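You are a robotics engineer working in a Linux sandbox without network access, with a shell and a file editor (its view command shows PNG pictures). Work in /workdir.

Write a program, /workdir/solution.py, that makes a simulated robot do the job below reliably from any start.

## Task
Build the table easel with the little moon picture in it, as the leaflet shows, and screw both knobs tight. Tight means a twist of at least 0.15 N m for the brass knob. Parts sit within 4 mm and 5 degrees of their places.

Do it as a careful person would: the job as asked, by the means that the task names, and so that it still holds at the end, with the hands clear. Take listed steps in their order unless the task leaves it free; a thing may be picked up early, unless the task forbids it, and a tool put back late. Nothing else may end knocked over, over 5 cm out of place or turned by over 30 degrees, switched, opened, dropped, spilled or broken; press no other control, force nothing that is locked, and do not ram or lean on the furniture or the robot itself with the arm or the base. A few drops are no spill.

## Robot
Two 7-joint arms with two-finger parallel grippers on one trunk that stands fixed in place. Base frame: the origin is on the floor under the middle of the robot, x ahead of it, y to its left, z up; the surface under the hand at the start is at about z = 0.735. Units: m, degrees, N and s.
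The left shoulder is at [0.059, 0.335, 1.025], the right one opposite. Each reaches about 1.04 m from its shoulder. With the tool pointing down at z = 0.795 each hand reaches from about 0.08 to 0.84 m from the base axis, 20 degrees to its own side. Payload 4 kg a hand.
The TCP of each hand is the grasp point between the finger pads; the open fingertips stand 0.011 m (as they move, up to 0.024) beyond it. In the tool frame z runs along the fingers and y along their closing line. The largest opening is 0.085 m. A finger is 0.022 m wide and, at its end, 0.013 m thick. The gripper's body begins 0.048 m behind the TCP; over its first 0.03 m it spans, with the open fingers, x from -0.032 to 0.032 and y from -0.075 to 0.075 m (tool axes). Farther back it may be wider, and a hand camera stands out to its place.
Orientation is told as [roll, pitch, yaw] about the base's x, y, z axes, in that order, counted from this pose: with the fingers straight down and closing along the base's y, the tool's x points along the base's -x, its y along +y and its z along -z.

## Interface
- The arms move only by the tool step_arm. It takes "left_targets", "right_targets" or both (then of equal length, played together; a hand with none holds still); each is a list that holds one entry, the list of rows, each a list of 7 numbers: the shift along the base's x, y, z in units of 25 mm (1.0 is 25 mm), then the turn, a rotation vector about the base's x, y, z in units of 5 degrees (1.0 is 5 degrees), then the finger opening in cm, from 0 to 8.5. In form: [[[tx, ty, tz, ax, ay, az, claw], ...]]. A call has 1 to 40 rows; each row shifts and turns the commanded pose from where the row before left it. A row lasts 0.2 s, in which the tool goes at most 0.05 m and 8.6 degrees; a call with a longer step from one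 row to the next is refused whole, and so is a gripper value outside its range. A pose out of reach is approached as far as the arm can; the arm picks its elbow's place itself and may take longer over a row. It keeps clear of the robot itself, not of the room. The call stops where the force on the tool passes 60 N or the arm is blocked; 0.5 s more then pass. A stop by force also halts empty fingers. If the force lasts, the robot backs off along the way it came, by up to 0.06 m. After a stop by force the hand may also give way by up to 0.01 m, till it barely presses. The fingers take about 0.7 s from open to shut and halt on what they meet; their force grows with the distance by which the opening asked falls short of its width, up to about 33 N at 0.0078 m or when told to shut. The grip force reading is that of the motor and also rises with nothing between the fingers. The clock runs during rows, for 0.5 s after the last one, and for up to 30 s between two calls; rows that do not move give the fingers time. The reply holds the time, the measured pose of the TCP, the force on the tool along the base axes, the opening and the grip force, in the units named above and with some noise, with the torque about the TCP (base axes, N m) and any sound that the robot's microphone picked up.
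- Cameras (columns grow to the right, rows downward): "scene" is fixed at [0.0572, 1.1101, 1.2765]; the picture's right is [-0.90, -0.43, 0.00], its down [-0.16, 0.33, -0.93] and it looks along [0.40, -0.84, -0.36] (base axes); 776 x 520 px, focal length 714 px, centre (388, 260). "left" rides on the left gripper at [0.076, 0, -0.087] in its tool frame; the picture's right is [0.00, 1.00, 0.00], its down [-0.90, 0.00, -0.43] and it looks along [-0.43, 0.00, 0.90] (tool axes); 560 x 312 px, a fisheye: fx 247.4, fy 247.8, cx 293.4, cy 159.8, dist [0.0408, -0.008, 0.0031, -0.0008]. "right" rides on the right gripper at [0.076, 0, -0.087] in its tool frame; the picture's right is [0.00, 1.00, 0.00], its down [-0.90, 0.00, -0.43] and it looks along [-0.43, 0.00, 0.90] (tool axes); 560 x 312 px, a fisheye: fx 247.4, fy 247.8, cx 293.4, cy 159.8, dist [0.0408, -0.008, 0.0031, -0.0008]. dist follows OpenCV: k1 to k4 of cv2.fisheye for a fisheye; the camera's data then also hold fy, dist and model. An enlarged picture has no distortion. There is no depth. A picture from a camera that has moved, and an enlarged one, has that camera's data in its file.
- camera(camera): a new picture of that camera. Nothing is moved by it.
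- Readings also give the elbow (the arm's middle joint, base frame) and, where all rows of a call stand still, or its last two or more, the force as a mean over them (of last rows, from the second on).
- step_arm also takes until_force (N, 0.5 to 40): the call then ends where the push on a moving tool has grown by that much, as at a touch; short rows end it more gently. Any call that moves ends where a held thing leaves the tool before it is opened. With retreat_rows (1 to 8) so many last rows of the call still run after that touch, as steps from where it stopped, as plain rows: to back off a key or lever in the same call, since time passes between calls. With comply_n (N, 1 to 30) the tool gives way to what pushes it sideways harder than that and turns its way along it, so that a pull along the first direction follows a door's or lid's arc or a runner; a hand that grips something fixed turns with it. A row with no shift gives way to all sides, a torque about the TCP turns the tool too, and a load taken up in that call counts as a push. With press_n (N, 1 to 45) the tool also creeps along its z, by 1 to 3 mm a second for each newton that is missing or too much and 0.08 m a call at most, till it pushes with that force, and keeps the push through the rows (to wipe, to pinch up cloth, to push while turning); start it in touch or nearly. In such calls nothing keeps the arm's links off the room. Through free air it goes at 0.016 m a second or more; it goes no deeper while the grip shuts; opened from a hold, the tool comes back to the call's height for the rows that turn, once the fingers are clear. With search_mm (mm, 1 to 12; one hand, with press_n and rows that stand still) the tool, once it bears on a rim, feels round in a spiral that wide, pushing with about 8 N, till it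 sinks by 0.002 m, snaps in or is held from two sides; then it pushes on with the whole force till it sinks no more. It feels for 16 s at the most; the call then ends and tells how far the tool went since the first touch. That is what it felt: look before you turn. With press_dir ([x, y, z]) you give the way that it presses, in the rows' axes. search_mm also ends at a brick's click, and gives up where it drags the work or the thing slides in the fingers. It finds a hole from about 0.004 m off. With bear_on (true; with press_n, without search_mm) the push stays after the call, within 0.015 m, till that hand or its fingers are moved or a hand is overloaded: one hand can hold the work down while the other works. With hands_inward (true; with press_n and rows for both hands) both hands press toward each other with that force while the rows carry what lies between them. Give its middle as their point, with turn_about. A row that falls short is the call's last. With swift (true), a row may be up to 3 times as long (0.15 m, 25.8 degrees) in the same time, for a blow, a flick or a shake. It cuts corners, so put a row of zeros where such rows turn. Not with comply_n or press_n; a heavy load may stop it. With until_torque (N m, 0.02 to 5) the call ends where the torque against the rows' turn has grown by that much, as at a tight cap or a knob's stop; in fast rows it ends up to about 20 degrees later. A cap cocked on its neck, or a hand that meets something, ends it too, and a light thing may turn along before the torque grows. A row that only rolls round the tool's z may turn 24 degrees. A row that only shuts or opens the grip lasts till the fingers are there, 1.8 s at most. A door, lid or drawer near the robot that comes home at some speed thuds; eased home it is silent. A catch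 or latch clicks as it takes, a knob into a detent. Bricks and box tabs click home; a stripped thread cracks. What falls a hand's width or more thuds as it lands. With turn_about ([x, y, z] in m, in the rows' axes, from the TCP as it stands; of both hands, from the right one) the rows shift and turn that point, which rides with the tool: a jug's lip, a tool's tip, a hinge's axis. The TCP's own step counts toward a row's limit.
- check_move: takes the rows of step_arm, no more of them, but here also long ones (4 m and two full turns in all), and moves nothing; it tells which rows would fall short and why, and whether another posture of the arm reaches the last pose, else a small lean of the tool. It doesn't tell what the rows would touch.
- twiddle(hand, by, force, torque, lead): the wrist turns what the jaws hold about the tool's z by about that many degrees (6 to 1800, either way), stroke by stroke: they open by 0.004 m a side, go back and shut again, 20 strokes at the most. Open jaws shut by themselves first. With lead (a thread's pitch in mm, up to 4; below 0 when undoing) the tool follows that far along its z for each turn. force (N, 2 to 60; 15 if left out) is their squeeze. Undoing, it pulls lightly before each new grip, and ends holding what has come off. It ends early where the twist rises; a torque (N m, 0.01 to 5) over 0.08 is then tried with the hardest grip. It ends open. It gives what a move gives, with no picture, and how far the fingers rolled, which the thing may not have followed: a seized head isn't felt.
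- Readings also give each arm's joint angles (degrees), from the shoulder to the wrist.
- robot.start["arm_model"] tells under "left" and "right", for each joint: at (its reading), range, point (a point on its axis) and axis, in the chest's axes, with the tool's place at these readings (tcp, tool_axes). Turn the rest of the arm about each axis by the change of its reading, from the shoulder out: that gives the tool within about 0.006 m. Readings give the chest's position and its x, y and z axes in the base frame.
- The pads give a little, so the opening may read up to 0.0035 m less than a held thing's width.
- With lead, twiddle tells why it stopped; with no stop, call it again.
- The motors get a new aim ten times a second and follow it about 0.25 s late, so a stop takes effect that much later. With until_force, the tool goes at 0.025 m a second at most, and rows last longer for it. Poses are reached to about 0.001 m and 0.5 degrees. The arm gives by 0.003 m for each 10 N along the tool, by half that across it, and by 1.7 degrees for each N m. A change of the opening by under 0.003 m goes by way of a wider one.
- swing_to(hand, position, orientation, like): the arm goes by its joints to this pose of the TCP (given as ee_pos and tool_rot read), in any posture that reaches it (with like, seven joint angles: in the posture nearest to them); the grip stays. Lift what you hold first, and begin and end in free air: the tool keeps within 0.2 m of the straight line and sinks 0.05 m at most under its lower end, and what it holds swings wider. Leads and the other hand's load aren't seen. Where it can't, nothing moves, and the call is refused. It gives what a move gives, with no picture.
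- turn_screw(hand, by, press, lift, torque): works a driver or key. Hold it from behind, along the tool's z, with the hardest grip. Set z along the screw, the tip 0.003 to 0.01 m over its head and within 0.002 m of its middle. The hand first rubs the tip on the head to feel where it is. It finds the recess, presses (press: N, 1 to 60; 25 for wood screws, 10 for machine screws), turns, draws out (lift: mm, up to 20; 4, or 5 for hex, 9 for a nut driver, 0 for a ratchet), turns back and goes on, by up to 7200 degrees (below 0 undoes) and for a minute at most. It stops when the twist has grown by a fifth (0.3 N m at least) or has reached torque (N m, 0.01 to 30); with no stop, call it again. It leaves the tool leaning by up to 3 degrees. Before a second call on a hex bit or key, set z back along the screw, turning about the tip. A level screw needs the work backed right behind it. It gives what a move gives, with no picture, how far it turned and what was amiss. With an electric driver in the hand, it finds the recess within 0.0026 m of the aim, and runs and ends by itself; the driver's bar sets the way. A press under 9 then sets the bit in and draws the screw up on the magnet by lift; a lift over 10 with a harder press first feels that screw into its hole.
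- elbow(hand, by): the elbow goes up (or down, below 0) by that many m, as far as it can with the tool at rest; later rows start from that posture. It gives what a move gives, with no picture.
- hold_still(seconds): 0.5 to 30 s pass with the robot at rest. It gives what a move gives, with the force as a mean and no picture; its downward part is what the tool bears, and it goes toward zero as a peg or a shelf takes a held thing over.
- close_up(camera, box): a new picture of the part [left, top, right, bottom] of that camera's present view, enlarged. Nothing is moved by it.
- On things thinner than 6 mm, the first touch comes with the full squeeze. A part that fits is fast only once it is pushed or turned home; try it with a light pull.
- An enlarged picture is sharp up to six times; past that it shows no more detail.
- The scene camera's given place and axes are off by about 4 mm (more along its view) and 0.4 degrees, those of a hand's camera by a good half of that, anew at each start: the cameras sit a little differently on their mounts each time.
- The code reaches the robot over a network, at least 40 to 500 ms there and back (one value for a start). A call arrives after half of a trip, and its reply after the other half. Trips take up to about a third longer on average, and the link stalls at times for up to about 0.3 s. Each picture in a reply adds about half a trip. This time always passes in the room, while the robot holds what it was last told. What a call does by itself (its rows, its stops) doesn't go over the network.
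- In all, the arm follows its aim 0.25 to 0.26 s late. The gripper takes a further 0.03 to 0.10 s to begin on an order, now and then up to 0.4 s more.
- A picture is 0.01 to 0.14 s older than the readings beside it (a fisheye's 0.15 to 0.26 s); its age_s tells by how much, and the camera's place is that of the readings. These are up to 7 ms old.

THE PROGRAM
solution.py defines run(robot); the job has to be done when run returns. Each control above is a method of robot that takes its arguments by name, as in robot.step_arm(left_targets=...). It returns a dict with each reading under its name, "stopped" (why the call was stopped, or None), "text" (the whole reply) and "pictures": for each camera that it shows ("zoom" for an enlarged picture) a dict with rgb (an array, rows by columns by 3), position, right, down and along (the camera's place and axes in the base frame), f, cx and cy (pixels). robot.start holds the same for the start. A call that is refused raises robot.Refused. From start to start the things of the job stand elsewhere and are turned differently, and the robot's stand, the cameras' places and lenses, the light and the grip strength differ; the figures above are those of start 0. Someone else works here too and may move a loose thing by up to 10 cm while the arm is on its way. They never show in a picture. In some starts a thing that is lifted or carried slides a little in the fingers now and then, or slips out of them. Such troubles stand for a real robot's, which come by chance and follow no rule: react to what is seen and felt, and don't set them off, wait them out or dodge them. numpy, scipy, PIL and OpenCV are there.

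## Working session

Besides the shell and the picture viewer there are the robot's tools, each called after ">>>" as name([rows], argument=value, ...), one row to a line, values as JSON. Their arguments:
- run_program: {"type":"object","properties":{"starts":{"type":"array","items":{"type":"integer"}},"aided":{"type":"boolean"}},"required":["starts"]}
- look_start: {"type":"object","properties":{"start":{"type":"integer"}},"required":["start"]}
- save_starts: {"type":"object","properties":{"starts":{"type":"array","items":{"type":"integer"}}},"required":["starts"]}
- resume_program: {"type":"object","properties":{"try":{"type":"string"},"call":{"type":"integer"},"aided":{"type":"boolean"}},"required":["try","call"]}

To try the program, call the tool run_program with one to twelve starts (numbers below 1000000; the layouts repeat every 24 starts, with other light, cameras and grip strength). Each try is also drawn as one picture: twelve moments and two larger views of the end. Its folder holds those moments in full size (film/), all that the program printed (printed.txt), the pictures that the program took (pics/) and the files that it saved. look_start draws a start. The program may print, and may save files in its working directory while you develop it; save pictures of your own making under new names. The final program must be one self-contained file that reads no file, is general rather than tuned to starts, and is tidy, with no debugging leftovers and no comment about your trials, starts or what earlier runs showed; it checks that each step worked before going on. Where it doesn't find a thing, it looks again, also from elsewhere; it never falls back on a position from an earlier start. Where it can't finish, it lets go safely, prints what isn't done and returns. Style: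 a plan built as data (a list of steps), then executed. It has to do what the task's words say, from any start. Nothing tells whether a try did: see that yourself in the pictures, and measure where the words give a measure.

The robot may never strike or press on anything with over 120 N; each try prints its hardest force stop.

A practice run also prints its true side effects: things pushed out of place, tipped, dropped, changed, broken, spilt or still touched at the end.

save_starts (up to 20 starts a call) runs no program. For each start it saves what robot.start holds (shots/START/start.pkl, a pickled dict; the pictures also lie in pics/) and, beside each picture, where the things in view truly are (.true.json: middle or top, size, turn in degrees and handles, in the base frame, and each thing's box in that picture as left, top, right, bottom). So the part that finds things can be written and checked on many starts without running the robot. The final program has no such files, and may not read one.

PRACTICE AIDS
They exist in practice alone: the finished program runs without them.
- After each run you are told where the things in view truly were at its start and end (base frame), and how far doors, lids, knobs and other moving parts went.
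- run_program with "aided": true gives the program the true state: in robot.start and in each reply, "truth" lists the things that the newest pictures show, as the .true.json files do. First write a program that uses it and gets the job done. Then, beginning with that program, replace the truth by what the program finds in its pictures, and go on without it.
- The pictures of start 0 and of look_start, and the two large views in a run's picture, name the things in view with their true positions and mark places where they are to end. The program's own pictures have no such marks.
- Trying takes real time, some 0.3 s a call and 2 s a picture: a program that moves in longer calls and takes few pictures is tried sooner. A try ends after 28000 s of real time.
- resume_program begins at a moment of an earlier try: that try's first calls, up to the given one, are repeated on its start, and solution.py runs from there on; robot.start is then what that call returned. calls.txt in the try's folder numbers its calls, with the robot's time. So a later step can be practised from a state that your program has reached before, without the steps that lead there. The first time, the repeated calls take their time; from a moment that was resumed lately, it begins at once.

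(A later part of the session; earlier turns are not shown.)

View /tmp/m.png

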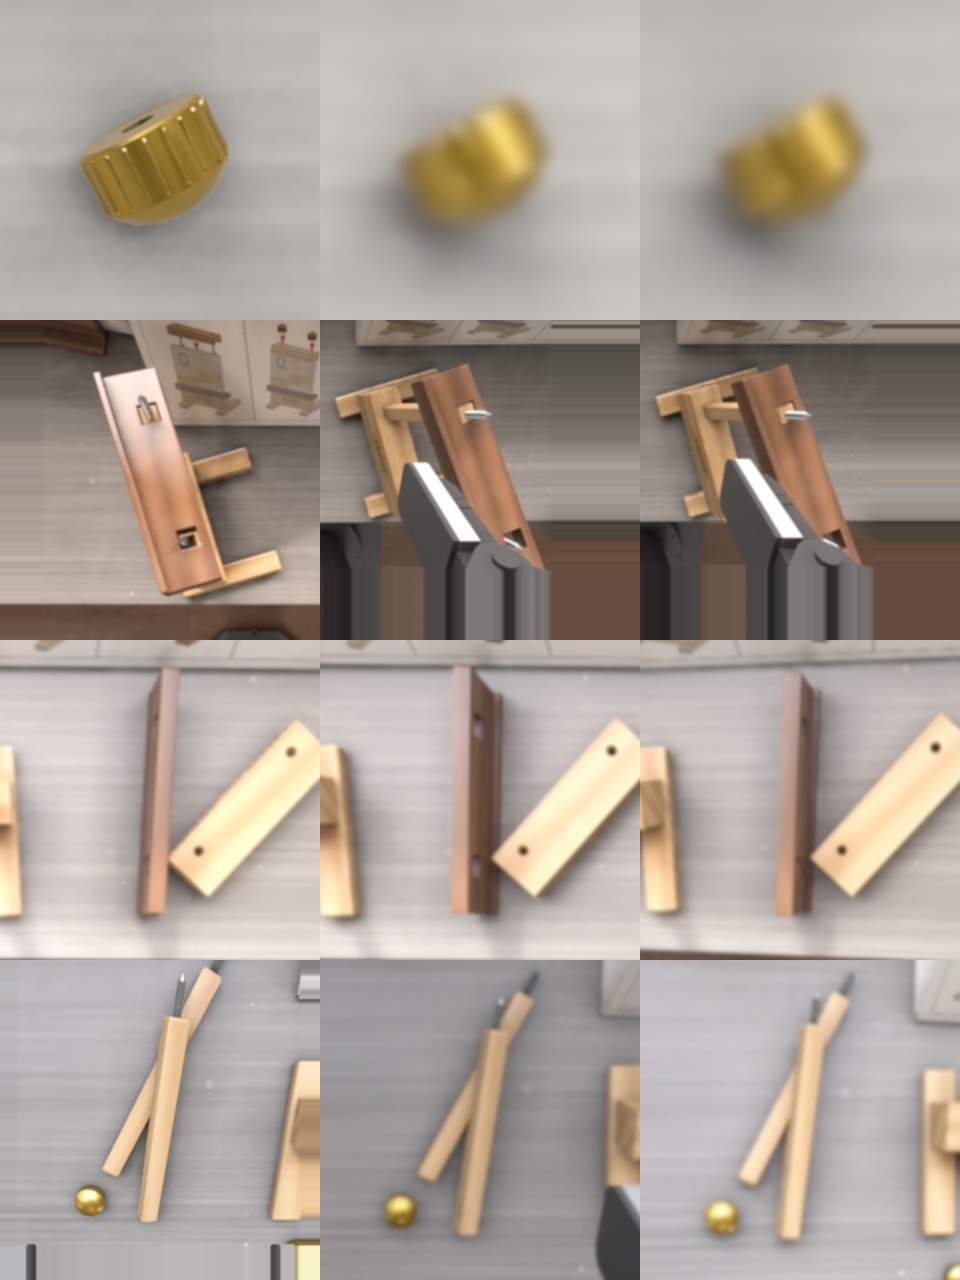

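```bash
cd /workdir; for r in 026_start25 026_start30 026_start36 026_start37 026_start39 026_start51 025_start27 025_start28 025_start31; do echo "## $r"; awk '/MOVE knob/{k=1} /^==/{k=0} k&&/refit knob|sits knob|start_thread\/(feel|drive)/' runs/$r/trace.txt | sed -E 's/step_arm +//; s/<.*//; s/True \([^)]*\) moved/T/' | grep -v "735" | cut -c1-150 | head -14; done
```

```text
## 026_start25
   refit knob T (-0.6 0.5 0.0 | 0.0 0.0 0.2) [0.89]
   refit knob T (-0.6 -0.0 0.0 | 0.0 -0.0 -0.0) [0.87]
   refit knob T (-0.3 -0.0 -0.3 | -0.0 -0.0 0.0) [0.82, 0.28]
   refit knob T (0.1 -0.0 0.1 | -0.0 -0.0 0.0) [0.81, 0.3, 0.44]
304 t639.8 {'until_force': 3}  L n19 p[374.6, -66.7, 947.5] r[10.6, -1.5, -101.6] F[-0.8, 0.6, 0.2] T[-0.01, -0.01, -0.01] w25.1 STOP[row 15 (left han
305 t640.8 L n2 p[374.6, -66.8, 947.6] r[10.6, -1.5, -101.6] F[0.3, 0.2, -0.1] T[0.04, 0.03, 0.03] w25.1   
   sits knob True (-1.1 1.1 1.9 | -0.0 0.0 -0.0) [0.92]
## 026_start30
   refit knob T (0.6 1.2 -0.0 | 0.0 -0.0 0.3) [0.89]
   refit knob T (-0.0 -0.2 -0.0 | -0.0 0.0 0.0) [0.89]
   refit knob T (-0.3 0.1 0.1 | -0.0 0.0 -0.0) [0.9, 0.74]
   refit knob T (-0.1 0.1 -0.1 | 0.0 0.0 0.0) [0.92, 0.68, 0.55]
360 t705.7 {'until_force': 3}  L n19 p[690.2, -9.4, 948.5] r[9.0, -5.0, -61.0] F[-0.6, -0.4, 1.1] T[-0.04, 0.03, 0.01] w25.5 STOP[row 14 (left hand): 
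361 t706.7 L n2 p[690.1, -9.5, 948.4] r[9.0, -5.0, -61.0] F[0.2, -0.6, 2.4] T[0.01, -0.01, 0.03] w25.5   
   sits knob True (0.6 0.3 -1.1 | -0.0 -0.0 0.0) [0.93]
## 026_start36
   refit knob T (0.4 0.5 0.0 | 0.0 -0.0 -0.2) [0.93]
   refit knob T (-0.8 -0.1 -0.0 | 0.0 0.0 -0.1) [0.96]
   refit knob T (0.9 0.7 0.0 | -0.0 -0.0 -0.2) [0.94]
   refit knob T (-0.4 -0.6 -0.0 | 0.0 0.0 0.3) [0.93]
   refit knob T (-0.5 0.4 0.0 | 0.0 0.0 0.0) [0.97]
   refit knob T (-0.5 -2.0 -0.0 | -0.0 -0.0 0.7) [0.92]
   refit knob T (-0.1 -0.2 -0.0 | 0.0 -0.0 -0.0) [0.93]
   refit knob T (0.3 -0.7 0.3 | -0.0 -0.0 0.0) [0.91, 0.16]
   refit knob T (-0.3 0.0 -0.5 | 0.0 0.0 -0.0) [0.91, 0.13, 0.62]
351 t627.1 {'until_force': 3}  R n19 p[534.2, 52.1, 947.9] r[-2.5, -10.4, 12.4] F[-0.4, -1.0, 1.3] T[-0.05, -0.02, -0.01] w25.9 STOP[row 15 (right han
352 t628.1 R n2 p[534.1, 52.0, 947.9] r[-2.5, -10.5, 12.4] F[-1.4, 0.2, 3.1] T[-0.05, -0.04, 0.01] w25.9   
   sits knob True (1.0 0.4 -1.4 | 0.0 -0.0 0.0) [0.83]
## 026_start37
   refit knob T (0.5 -0.2 -0.0 | 0.0 0.0 0.1) [0.92]
   refit knob T (-0.5 -0.1 -0.0 | -0.0 -0.0 -0.1) [0.95]
   refit knob T (0.3 -0.8 -0.4 | -0.0 -0.0 -0.0) [0.89, 0.8]
   refit knob T (-0.4 0.3 0.1 | -0.0 -0.0 0.0) [0.9, 0.47, 0.69]
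330 t673.6 {'until_force': 3}  L n19 p[532.8, -150.9, 947.5] r[10.7, -1.5, -82.8] F[-0.7, -0.2, 0.6] T[-0.02, 0.06, 0.0] w25.9 STOP[row 15 (left hand)
331 t674.6 L n2 p[532.8, -151.0, 947.5] r[10.7, -1.5, -82.8] F[0.0, 0.3, 0.9] T[-0.01, 0.02, 0.01] w25.9   
   sits knob True (-0.1 0.1 -0.9 | 0.0 -0.0 -0.0) [0.9]
## 026_start39
   refit knob T (-0.2 -0.1 -0.0 | 0.0 0.0 -0.0) [0.93]
   refit knob T (-0.2 0.4 -0.0 | -0.0 0.0 0.1) [0.94]
   refit knob T (-0.4 0.2 -1.0 | -0.0 -0.0 0.0) [0.96, 0.18]
   refit knob T (0.5 0.3 0.6 | -0.0 -0.0 -0.0) [0.92, 0.16, 0.44]
306 t574.4 {'until_force': 3}  L n19 p[532.4, -30.7, 948.6] r[10.4, -0.6, -87.5] F[-0.3, -0.9, 0.7] T[0.0, -0.01, 0.01] w25.3 STOP[row 15 (left hand):
307 t575.4 L n2 p[532.4, -30.7, 948.6] r[10.4, -0.6, -87.5] F[-0.8, 0.4, 0.5] T[-0.01, -0.05, -0.01] w25.3   
   sits knob True (0.4 -0.4 -1.2 | -0.0 -0.0 0.0) [0.91]
   refit knob T (-0.7 0.2 0.0 | -0.0 -0.0 0.8) [0.81]
   refit knob T (0.4 0.3 0.0 | 0.0 -0.0 -0.0) [0.83]
   refit knob T (0.4 -0.2 -0.0 | -0.0 0.0 0.3) [0.91]
   refit knob T (0.1 0.2 -0.0 | -0.0 0.0 0.1) [0.92]
   refit knob T (-0.0 0.1 -0.3 | 0.0 -0.0 0.0) [0.91, 0.16]
   refit knob T (0.1 0.1 -0.3 | 0.0 -0.0 0.0) [0.93, 0.17, 0.47]
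430 t834.9 {'until_force': 3}  L n19 p[544.1, 73.0, 947.2] r[8.6, -6.6, -59.8] F[-1.1, -0.1, 0.6] T[-0.02, -0.02, -0.02] w26.2 STOP[row 15 (left hand)
## 026_start51
   refit knob T (-0.7 -0.3 -0.0 | 0.0 0.0 -0.0) [0.94]
   refit knob T (-0.2 0.4 -0.0 | 0.0 0.0 -0.0) [0.93]
   refit knob T (0.2 -0.5 -0.2 | 0.0 -0.0 0.0) [0.92, 0.25]
   refit knob T (-0.4 -0.1 -0.3 | 0.0 -0.0 -0.0) [0.91, 0.2, 0.39]
261 t597.2 {'until_force': 3}  L n19 p[509.0, -80.0, 948.3] r[10.5, -2.1, -76.4] F[0.4, 0.4, 1.2] T[-0.01, -0.02, -0.02] w25.2 STOP[row 15 (left hand)
262 t598.4 L n2 p[509.0, -80.1, 948.3] r[10.5, -2.1, -76.4] F[0.5, 0.3, 1.9] T[0.04, -0.04, 0.01] w25.2   
   sits knob False (0.4 0.4 -1.2 | -0.0 -0.0 -0.0) [0.86]
   sits knob False (0.8 0.3 -0.3 | 0.0 0.0 -0.0) [0.84, 0.75]
   sits knob False (-0.2 0.3 -0.1 | 0.0 0.0 0.0) [0.83, 0.78, 0.88]
   refit knob T (-0.6 0.2 -0.0 | 0.0 0.0 0.7) [0.92]
   refit knob T (-0.1 0.1 -0.0 | -0.0 0.0 -0.0) [0.94]
   refit knob T (-0.0 -0.2 -0.4 | 0.0 -0.0 -0.0) [0.88, 0.23]
   refit knob T (0.3 -0.2 0.0 | -0.0 -0.0 -0.0) [0.89, 0.25, 0.52]
304 t688.0 {'until_force': 3}  L n19 p[507.0, -81.1, 957.2] r[10.3, -0.4, -85.0] F[-0.5, 0.4, 2.5] T[0.01, -0.02, -0.01] w26.0 STOP[row 11 (left hand)
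## 025_start27
   refit knob T (-0.4 -0.1 0.0 | 0.0 -0.0 0.1) [0.94]
   refit knob T (-0.3 -0.1 0.0 | -0.0 0.0 0.1) [0.96]
   refit knob T (-0.1 -0.3 -0.1 | 0.0 -0.0 -0.0) [0.14, 0.94]
   refit knob T (-0.2 0.2 -0.1 | 0.0 -0.0 -0.0) [0.94, 0.26, 0.63]
445 t1000.2 {'until_force': 3}  L n19 p[505.9, -77.3, 946.9] r[10.6, -0.8, -85.8] F[0.2, 0.1, 1.4] T[0.01, 0.02, -0.03] w25.1 STOP[row 15 (left hand):
446 t1001.6 L n2 p[505.9, -77.3, 947.0] r[10.6, -0.8, -85.8] F[-0.1, 0.1, -0.2] T[0.03, -0.03, 0.01] w25.1   
   sits knob True (0.4 -0.2 -1.3 | 0.0 -0.0 0.0) [0.89]
## 025_start28
   refit knob T (-0.4 -0.0 -0.0 | -0.0 0.0 0.4) [0.9]
   refit knob T (0.0 -0.5 -0.0 | -0.0 0.0 0.0) [0.85]
## 025_start31
```

```bash
cd /workdir; ls; wc -l src/*; cat build.sh; cat src/10_geometry.py src/20_shapes.py
```

```text
__pycache__
build.sh
dev
pics
runs
shots
solution.py
src
start0
  152 src/10_geometry.py
  178 src/20_shapes.py
  236 src/25_vision.py
  226 src/30_arms.py
  332 src/40_workplace.py
  253 src/50_handling.py
  111 src/60_finding.py
  263 src/70_mounting.py
  152 src/80_plan.py
 1903 total
#!/bin/bash
# build.sh [dev] [extra python lines]
cd /workdir; cat src/*.py > solution.py
if [ "$1" = dev ]; then cat dev/tail.py >> solution.py; shift; for l in "$@"; do echo "$l" >> solution.py; done; fi
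python3 -m py_compile solution.py
"""Build the table easel with the moon picture in it and screw both knobs tight.

The hand cameras find every part by fitting its edges; each move is simulated for reach and
clearance before it is made. PLAN, at the end of the file, lists the steps.
Units are metres, degrees and newtons; a pose is a 4 x 4 matrix in the base frame.
"""
import copy
import itertools
from collections import Counter, namedtuple
from contextlib import contextmanager

import cv2
import numpy as np
from scipy.spatial.transform import Rotation

MM = 0.001
X, Y, Z = np.eye(3)
TABLE_Z = 0.735


class Trouble(Exception):
    """A step did not work out; it may be tried again."""


def first(results):
    """The first result that is one, or None."""
    return next(filter(None, results), None)


# ---------------------------------------------------------------- geometry

def unit(v):
    return v / (np.linalg.norm(v, axis=-1, keepdims=True) + 1e-12)


def cross(a, b):
    return a[..., [1, 2, 0]] * b[..., [2, 0, 1]] - a[..., [2, 0, 1]] * b[..., [1, 2, 0]]


def wrap(angle):
    return (angle + 180.0) % 360.0 - 180.0


def rodrigues(vector):
    return cv2.Rodrigues(np.asarray(vector, float))[0]


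def rotation_vector(matrix):
    return Rotation.from_matrix(matrix[:3, :3]).as_rotvec()


def frame(position=(0, 0, 0), axes=None):
    pose = np.eye(4)
    pose[:3, 3] = position
    if axes is not None:
        pose[:3, :3] = axes
    return pose


def shift(x=0.0, y=0.0, z=0.0):
    return frame((x, y, z))


def spin(axis, angle):
    return frame(axes=rodrigues(np.radians(angle) * axis))


def inverse(pose):
    return frame(-pose[:3, 3] @ pose[:3, :3], pose[:3, :3].T)


def apply(pose, points):
    return np.asarray(points) @ pose[:3, :3].T + pose[:3, 3]


def on_table(x, y, yaw):
    return shift(x, y, TABLE_Z) @ spin(Z, yaw)


def heading(direction):
    return np.degrees(np.arctan2(direction[1], direction[0]))


def distance(a, b):
    return np.linalg.norm(a[:3, 3] - b[:3, 3])


def angle_between(a, b):
    return np.degrees(np.arccos(np.clip(((a[:3, :3] * b[:3, :3]).sum() - 1) / 2, -1, 1)))


class Boxes:
    """A set of oriented boxes, for clearance and for lines of sight."""

    def __init__(self, poses=(), halves=()):
        self.poses = np.reshape(np.asarray(poses, float), (-1, 4, 4))
        self.halves = np.reshape(np.asarray(halves, float), (-1, 3))

    @classmethod
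    def spans(cls, *spans):
        """Boxes along the axes, each given as (x0, x1, y0, y1, z0, z1) in mm."""
        ends = np.reshape(np.array(spans, float), (-1, 3, 2)) * MM
        return cls([frame(middle) for middle in ends.mean(2)], np.abs(ends[..., 1] - ends[..., 0]) / 2)

    @classmethod
    def join(cls, sets):
        sets = [cls(), *sets]
        return cls(np.concatenate([s.poses for s in sets]), np.concatenate([s.halves for s in sets]))

    def __add__(self, other):
        return Boxes.join([self, other])

    def at(self, pose):
        return Boxes(pose @ self.poses, self.halves)

    def grown(self, by):
        return Boxes(self.poses, np.maximum(self.halves + by, 1e-5))

    def corners(self):
        signs = np.array(list(itertools.product((-1, 1), repeat=3)))
        local = signs * self.halves[:, None]
        return local @ self.poses[:, :3, :3].transpose(0, 2, 1) + self.poses[:, None, :3, 3]

    def gap(self, other, enough=0.05):
        """The least separation of the two sets, below 0 where they overlap, at most `enough`."""
        offset = self.poses[None, :, :3, 3] - other.poses[:, None, :3, 3]
        outside = np.maximum(np.abs(offset @ other.poses[:, :3, :3]) - other.halves[:, None], 0)
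        j, i = np.nonzero(outside ** 2 @ np.ones(3) < (np.linalg.norm(self.halves, axis=1) + enough) ** 2)
        if not len(i):
            return enough
        a, b = self.poses[i, :3, :3].transpose(0, 2, 1), other.poses[j, :3, :3].transpose(0, 2, 1)
        crossed = cross(a[:, :, None], b[:, None]).reshape(-1, 9, 3)
        crossed = np.where(np.linalg.norm(crossed, axis=2, keepdims=True) > 1e-3, unit(crossed), a[:, :1])
        axes = np.concatenate([a, b, crossed], axis=1).transpose(0, 2, 1)
        apart = (np.abs(offset[j, i][:, None] @ axes) - self.halves[i][:, None] @ np.abs(a @ axes)
                 - other.halves[j][:, None] @ np.abs(b @ axes))
        return min(enough, apart[:, 0].max(1).min())

    def contain(self, points):
        local = (points[None] - self.poses[:, None, :3, 3]) @ self.poses[:, :3, :3]
        return (np.abs(local) < self.halves[:, None]).all(2).any(0)

    def hide(self, points, eye):
        """For each point, whether a box lies between it and the eye."""
        axes = self.poses[:, :3, :3]
        start = (points[None] - self.poses[:, None, :3, 3]) @ axes
        way = (eye - points)[None] @ axes + 1e-12
        low, high = (-self.halves[:, None] - start) / way, (self.halves[:, None] - start) / way
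        enter, leave = np.minimum(low, high).max(2), np.maximum(low, high).min(2)
        return ((enter < leave) & (leave > 0) & (enter < 1)).any(0)


# ---------------------------------------------------------------- the parts and their edges

GRAZING = 0.12
SEAT = shift(z=0.0495) @ spin(X, -10)
MAST_X = (-0.05, 0.05)
MAST_LENGTH = 0.158
STUD_LENGTH = 0.022
SOCKET_DEPTH = 0.035
PLATE = 0.012


def edge(a, b, one, other, rounding=0.0, count=None):
    """Samples along an edge: point, tangent, the normals of both faces, and (rounding, 0, 0)."""
    count = count or max(2, round(np.sqrt(np.linalg.norm(b - a) / MM)))
    return np.array([[a + (b - a) * (k + 1) / (count + 1), unit(b - a), one, other, rounding * X]
                     for k in range(count)])


def box_edges(boxes, rounding=0.0):
    """The outer edges of a set of boxes."""
    found = []
    for pose, half in zip(boxes.poses, boxes.halves):
        for k, s, t in itertools.product(range(3), (-1, 1), (-1, 1)):
            along, one, other = np.roll(pose[:3, :3].T, -k, axis=0)
            length, out, up = np.roll(half, -k)
            middle = pose[:3, 3] + s * out * one + t * up * other
            found.append(edge(middle - length * along, middle + length * along, s * one, t * other, rounding * MM))
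    found = np.concatenate(found)
    aside = 0.3 * MM * (found[:, 2] - found[:, 3])
    return found[~(boxes.contain(found[:, 0] + aside) | boxes.contain(found[:, 0] - aside))]


def figure(pose, corners, count=None):
    """The rim of a hole or a painted figure in the xy plane of a pose; corners in mm."""
    points, normal = apply(pose, np.c_[corners, np.zeros(len(corners))] * MM), pose[:3, 2]
    return np.concatenate([edge(a, b, normal, normal, count=count) for a, b in zip(points, np.roll(points, 1, 0))])


def square(pose, side):
    return figure(pose, np.array([(-1, -1), (1, -1), (1, 1), (-1, 1)]) * side / 2)


def circle(pose, radius, count=16):
    angles = np.arange(count) * 2 * np.pi / count
    return figure(pose, np.c_[np.cos(angles), np.sin(angles)] * radius / np.cos(np.pi / count), 1)


def turned(rings, count=48):
    """Samples on a smooth round surface; a ring is (radius, height, tilt of its normal)."""
    found = []
    for (radius, height, tilt), angle in itertools.product(rings, np.arange(count) * 2 * np.pi / count):
        outward = np.array([np.cos(angle), np.sin(angle), 0])
        normal = outward * np.cos(np.radians(tilt)) + Z * np.sin(np.radians(tilt))
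        found.append([(radius * outward + height * Z) * MM, 0 * X, normal, normal, 0 * X])
    return np.array(found)


def pale_wood(hue, saturation, brightness):
    return ((hue > 20) & (hue < 80) & (saturation > 0.13)) | (brightness > 1.3)


def dark_wood(hue, saturation, brightness):
    return (hue < 32) & (saturation > 0.13)


def brass(hue, saturation, brightness):
    return (hue > 32) & (hue < 60) & (saturation > 0.5)


class Shape:
    """A rigid thing: its boxes, edges and colour, how it rests, and its broad piece that shows from above."""

    def __init__(self, name, boxes, edges, colour=None, rest=np.eye(4), inset=0.9):
        self.name, self.boxes, self.edges = name, boxes, np.concatenate(edges)
        self.colour, self.rest, self.top = colour, rest, (self, np.eye(4))
        self.inner = boxes.grown(-inset * MM)
        self.core = (self.inner.corners()[0] + self.inner.poses[0, :3, 3]) / 2
        self.middle = self.core.mean(0)

    def carrying(self, riders):
        """This shape with others fixed to it, each given with its pose in this one's frame."""
        whole = copy.copy(self)
        for shape, pose in riders:
            edges = shape.edges.copy()
            edges[:, :4] = edges[:, :4] @ pose[:3, :3].T
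            edges[:, 0] += pose[:3, 3]
            whole.edges = np.concatenate([whole.edges, edges])
            whole.boxes, whole.inner = whole.boxes + shape.boxes.at(pose), whole.inner + shape.inner.at(pose)
            if shape.boxes.halves[0, 0] > 0.05 and pose[2, 3] > whole.top[1][2, 3]:
                whole.top = shape, pose
        return whole

    def outline(self, eye):
        """Points and tangents of the edges that show from an eye, in the thing's own frame."""
        points, tangents, one, other, rounding = self.edges.transpose(1, 0, 2)
        sight = unit(eye - points)
        facing = np.array([(one * sight).sum(1), (other * sight).sum(1)])
        smooth = ~tangents.any(1)
        shown = np.where(smooth, np.abs(facing[0] - 0.02) < 0.07, facing.max(0) > GRAZING)
        tangents = np.where(smooth[:, None], unit(np.cross(one, sight)), tangents)
        rim = unit(np.cross(tangents, sight))
        rim *= np.sign((rim * (one + other)).sum(1, keepdims=True))
        bulge = np.where(facing.min(0)[:, None] < GRAZING, rim, unit(one + other))
        points = points + rounding[:, :1] * (bulge - one - other)
        shown[shown] = ~self.inner.hide(points[shown], eye)
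        return points[shown], tangents[shown]


def base_shape():
    block = Boxes.spans((-75, 75, -17, 17, -40, 0)).at(SEAT)
    feet = Boxes.spans((-79, -53, -49, 81, 0, 11), (53, 79, -49, 81, 0, 11))
    bevels = box_edges(feet, 2.2)
    sockets = [square(SEAT @ shift(x), 14.4) for x in MAST_X]
    return Shape('base', block + feet, [box_edges(block), bevels[bevels[:, 0, 2] > MM], *sockets], pale_wood)


def mast_shape():
    wood, stud = Boxes.spans((-7, 7, -7, 7, 0, 158)), Boxes.spans((-2.5, 2.5, -2.5, 2.5, 158, 180))
    edges = box_edges(wood, 2.0)
    edges[edges[:, 1, 2] != 0, 4] = 0
    thread = turned([(3, height, 0) for height in range(161, 175, 3)])
    return Shape('mast', wood + stud, [edges, thread], pale_wood, shift(z=0.007) @ spin(Y, 90))


def ledge_shape():
    boxes = Boxes.spans((-85, 85, -29, 14, 0, 12), (-85, 85, -29, -24, 12, 18))
    holes = [square(shift(x, 0, PLATE), 15.2) for x in MAST_X]
    return Shape('ledge', boxes, [box_edges(boxes), *holes], dark_wood)


def bar_shape():
    boxes = Boxes.spans((-70, 70, -29, 14, 6, 18), (-70, 70, -29, -24, 0, 6), (-70, 70, 9, 14, 0, 6))
    holes = [circle(shift(x, 0, 0.018), 4) for x in MAST_X]
    return Shape('top bar', boxes, [box_edges(boxes), *holes], pale_wood)


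def picture_shape(thickness=15.0, moon_radii=(11.9, 16.4)):
    boxes = Boxes.spans((-75, 75, -thickness / 2, thickness / 2, 0, 110))
    moon = [circle(shift(-0.042, -0.0075, 0.0812) @ spin(X, 90), radius) for radius in moon_radii]
    return Shape('picture', boxes, [box_edges(boxes), *moon], rest=shift(z=0.008))


def holder_shape():
    boxes = Boxes.spans((-40, 40, -35, 35, 0, 8), (-40, 40, -18, -9, 8, 30), (-40, 40, 9, 18, 8, 30))
    return Shape('picture holder', boxes, [box_edges(boxes)])


def knob_shape():
    side = [(12.6, height, 0) for height in (2, 5, 8, 11)]
    dome = [(12.6 * np.cos(a), 12 + 6 * np.sin(a), np.degrees(np.arctan2(12.6 * np.sin(a), 6 * np.cos(a))))
            for a in np.radians((2, 5, 9, 14, 20, 28, 38, 50, 65))]
    foot = circle(np.eye(4), 12.6, 24)
    foot[:, 2], foot[:, 3] = unit(foot[:, 0]), -Z
    return Shape('knob', Boxes.spans((-12, 12, -12, 12, 0, 18)), [turned(side + dome), foot], brass, inset=3.5)


def leaflet_shape():
    face = spin(X, -29.5) @ spin(X, 90)
    boxes = Boxes.spans((-210, 210, 0, 302, -5, 0)).at(face) + Boxes.spans(
        (-210, 210, 150, 193, 0, 262), (-210, 210, 100, 150, 0, 170), (-210, 210, 50, 100, 0, 82))
    panels = [figure(face, [(x, y), (x + 101, y), (x + 101, y + 132), (x, y + 132)], 4)
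              for x in (-202, -101, 0, 101) for y in (9, 141)]
    border = figure(face, [(-210, 0), (210, 0), (210, 302), (-210, 302)], 20)
    return Shape('leaflet', boxes, [border, *panels])


def table_shape():
    """The table's top, from its front edge on, with the wall and the window sill behind it."""
    boxes = Boxes.spans((0, 440, -900, 1200, -60, 0), (440, 600, -900, 1200, -60, 1200),
                        (372, 440, -900, 1200, 108, 146))
    return Shape('table', boxes, [edge(-0.4 * Y, 0.5 * Y, Z, -X, count=90)])


BASE, MAST, LEDGE, BAR = base_shape(), mast_shape(), ledge_shape(), bar_shape()
PICTURE, HOLDER, KNOB = picture_shape(), holder_shape(), knob_shape()
LEAFLET, TABLE = leaflet_shape(), table_shape()
```

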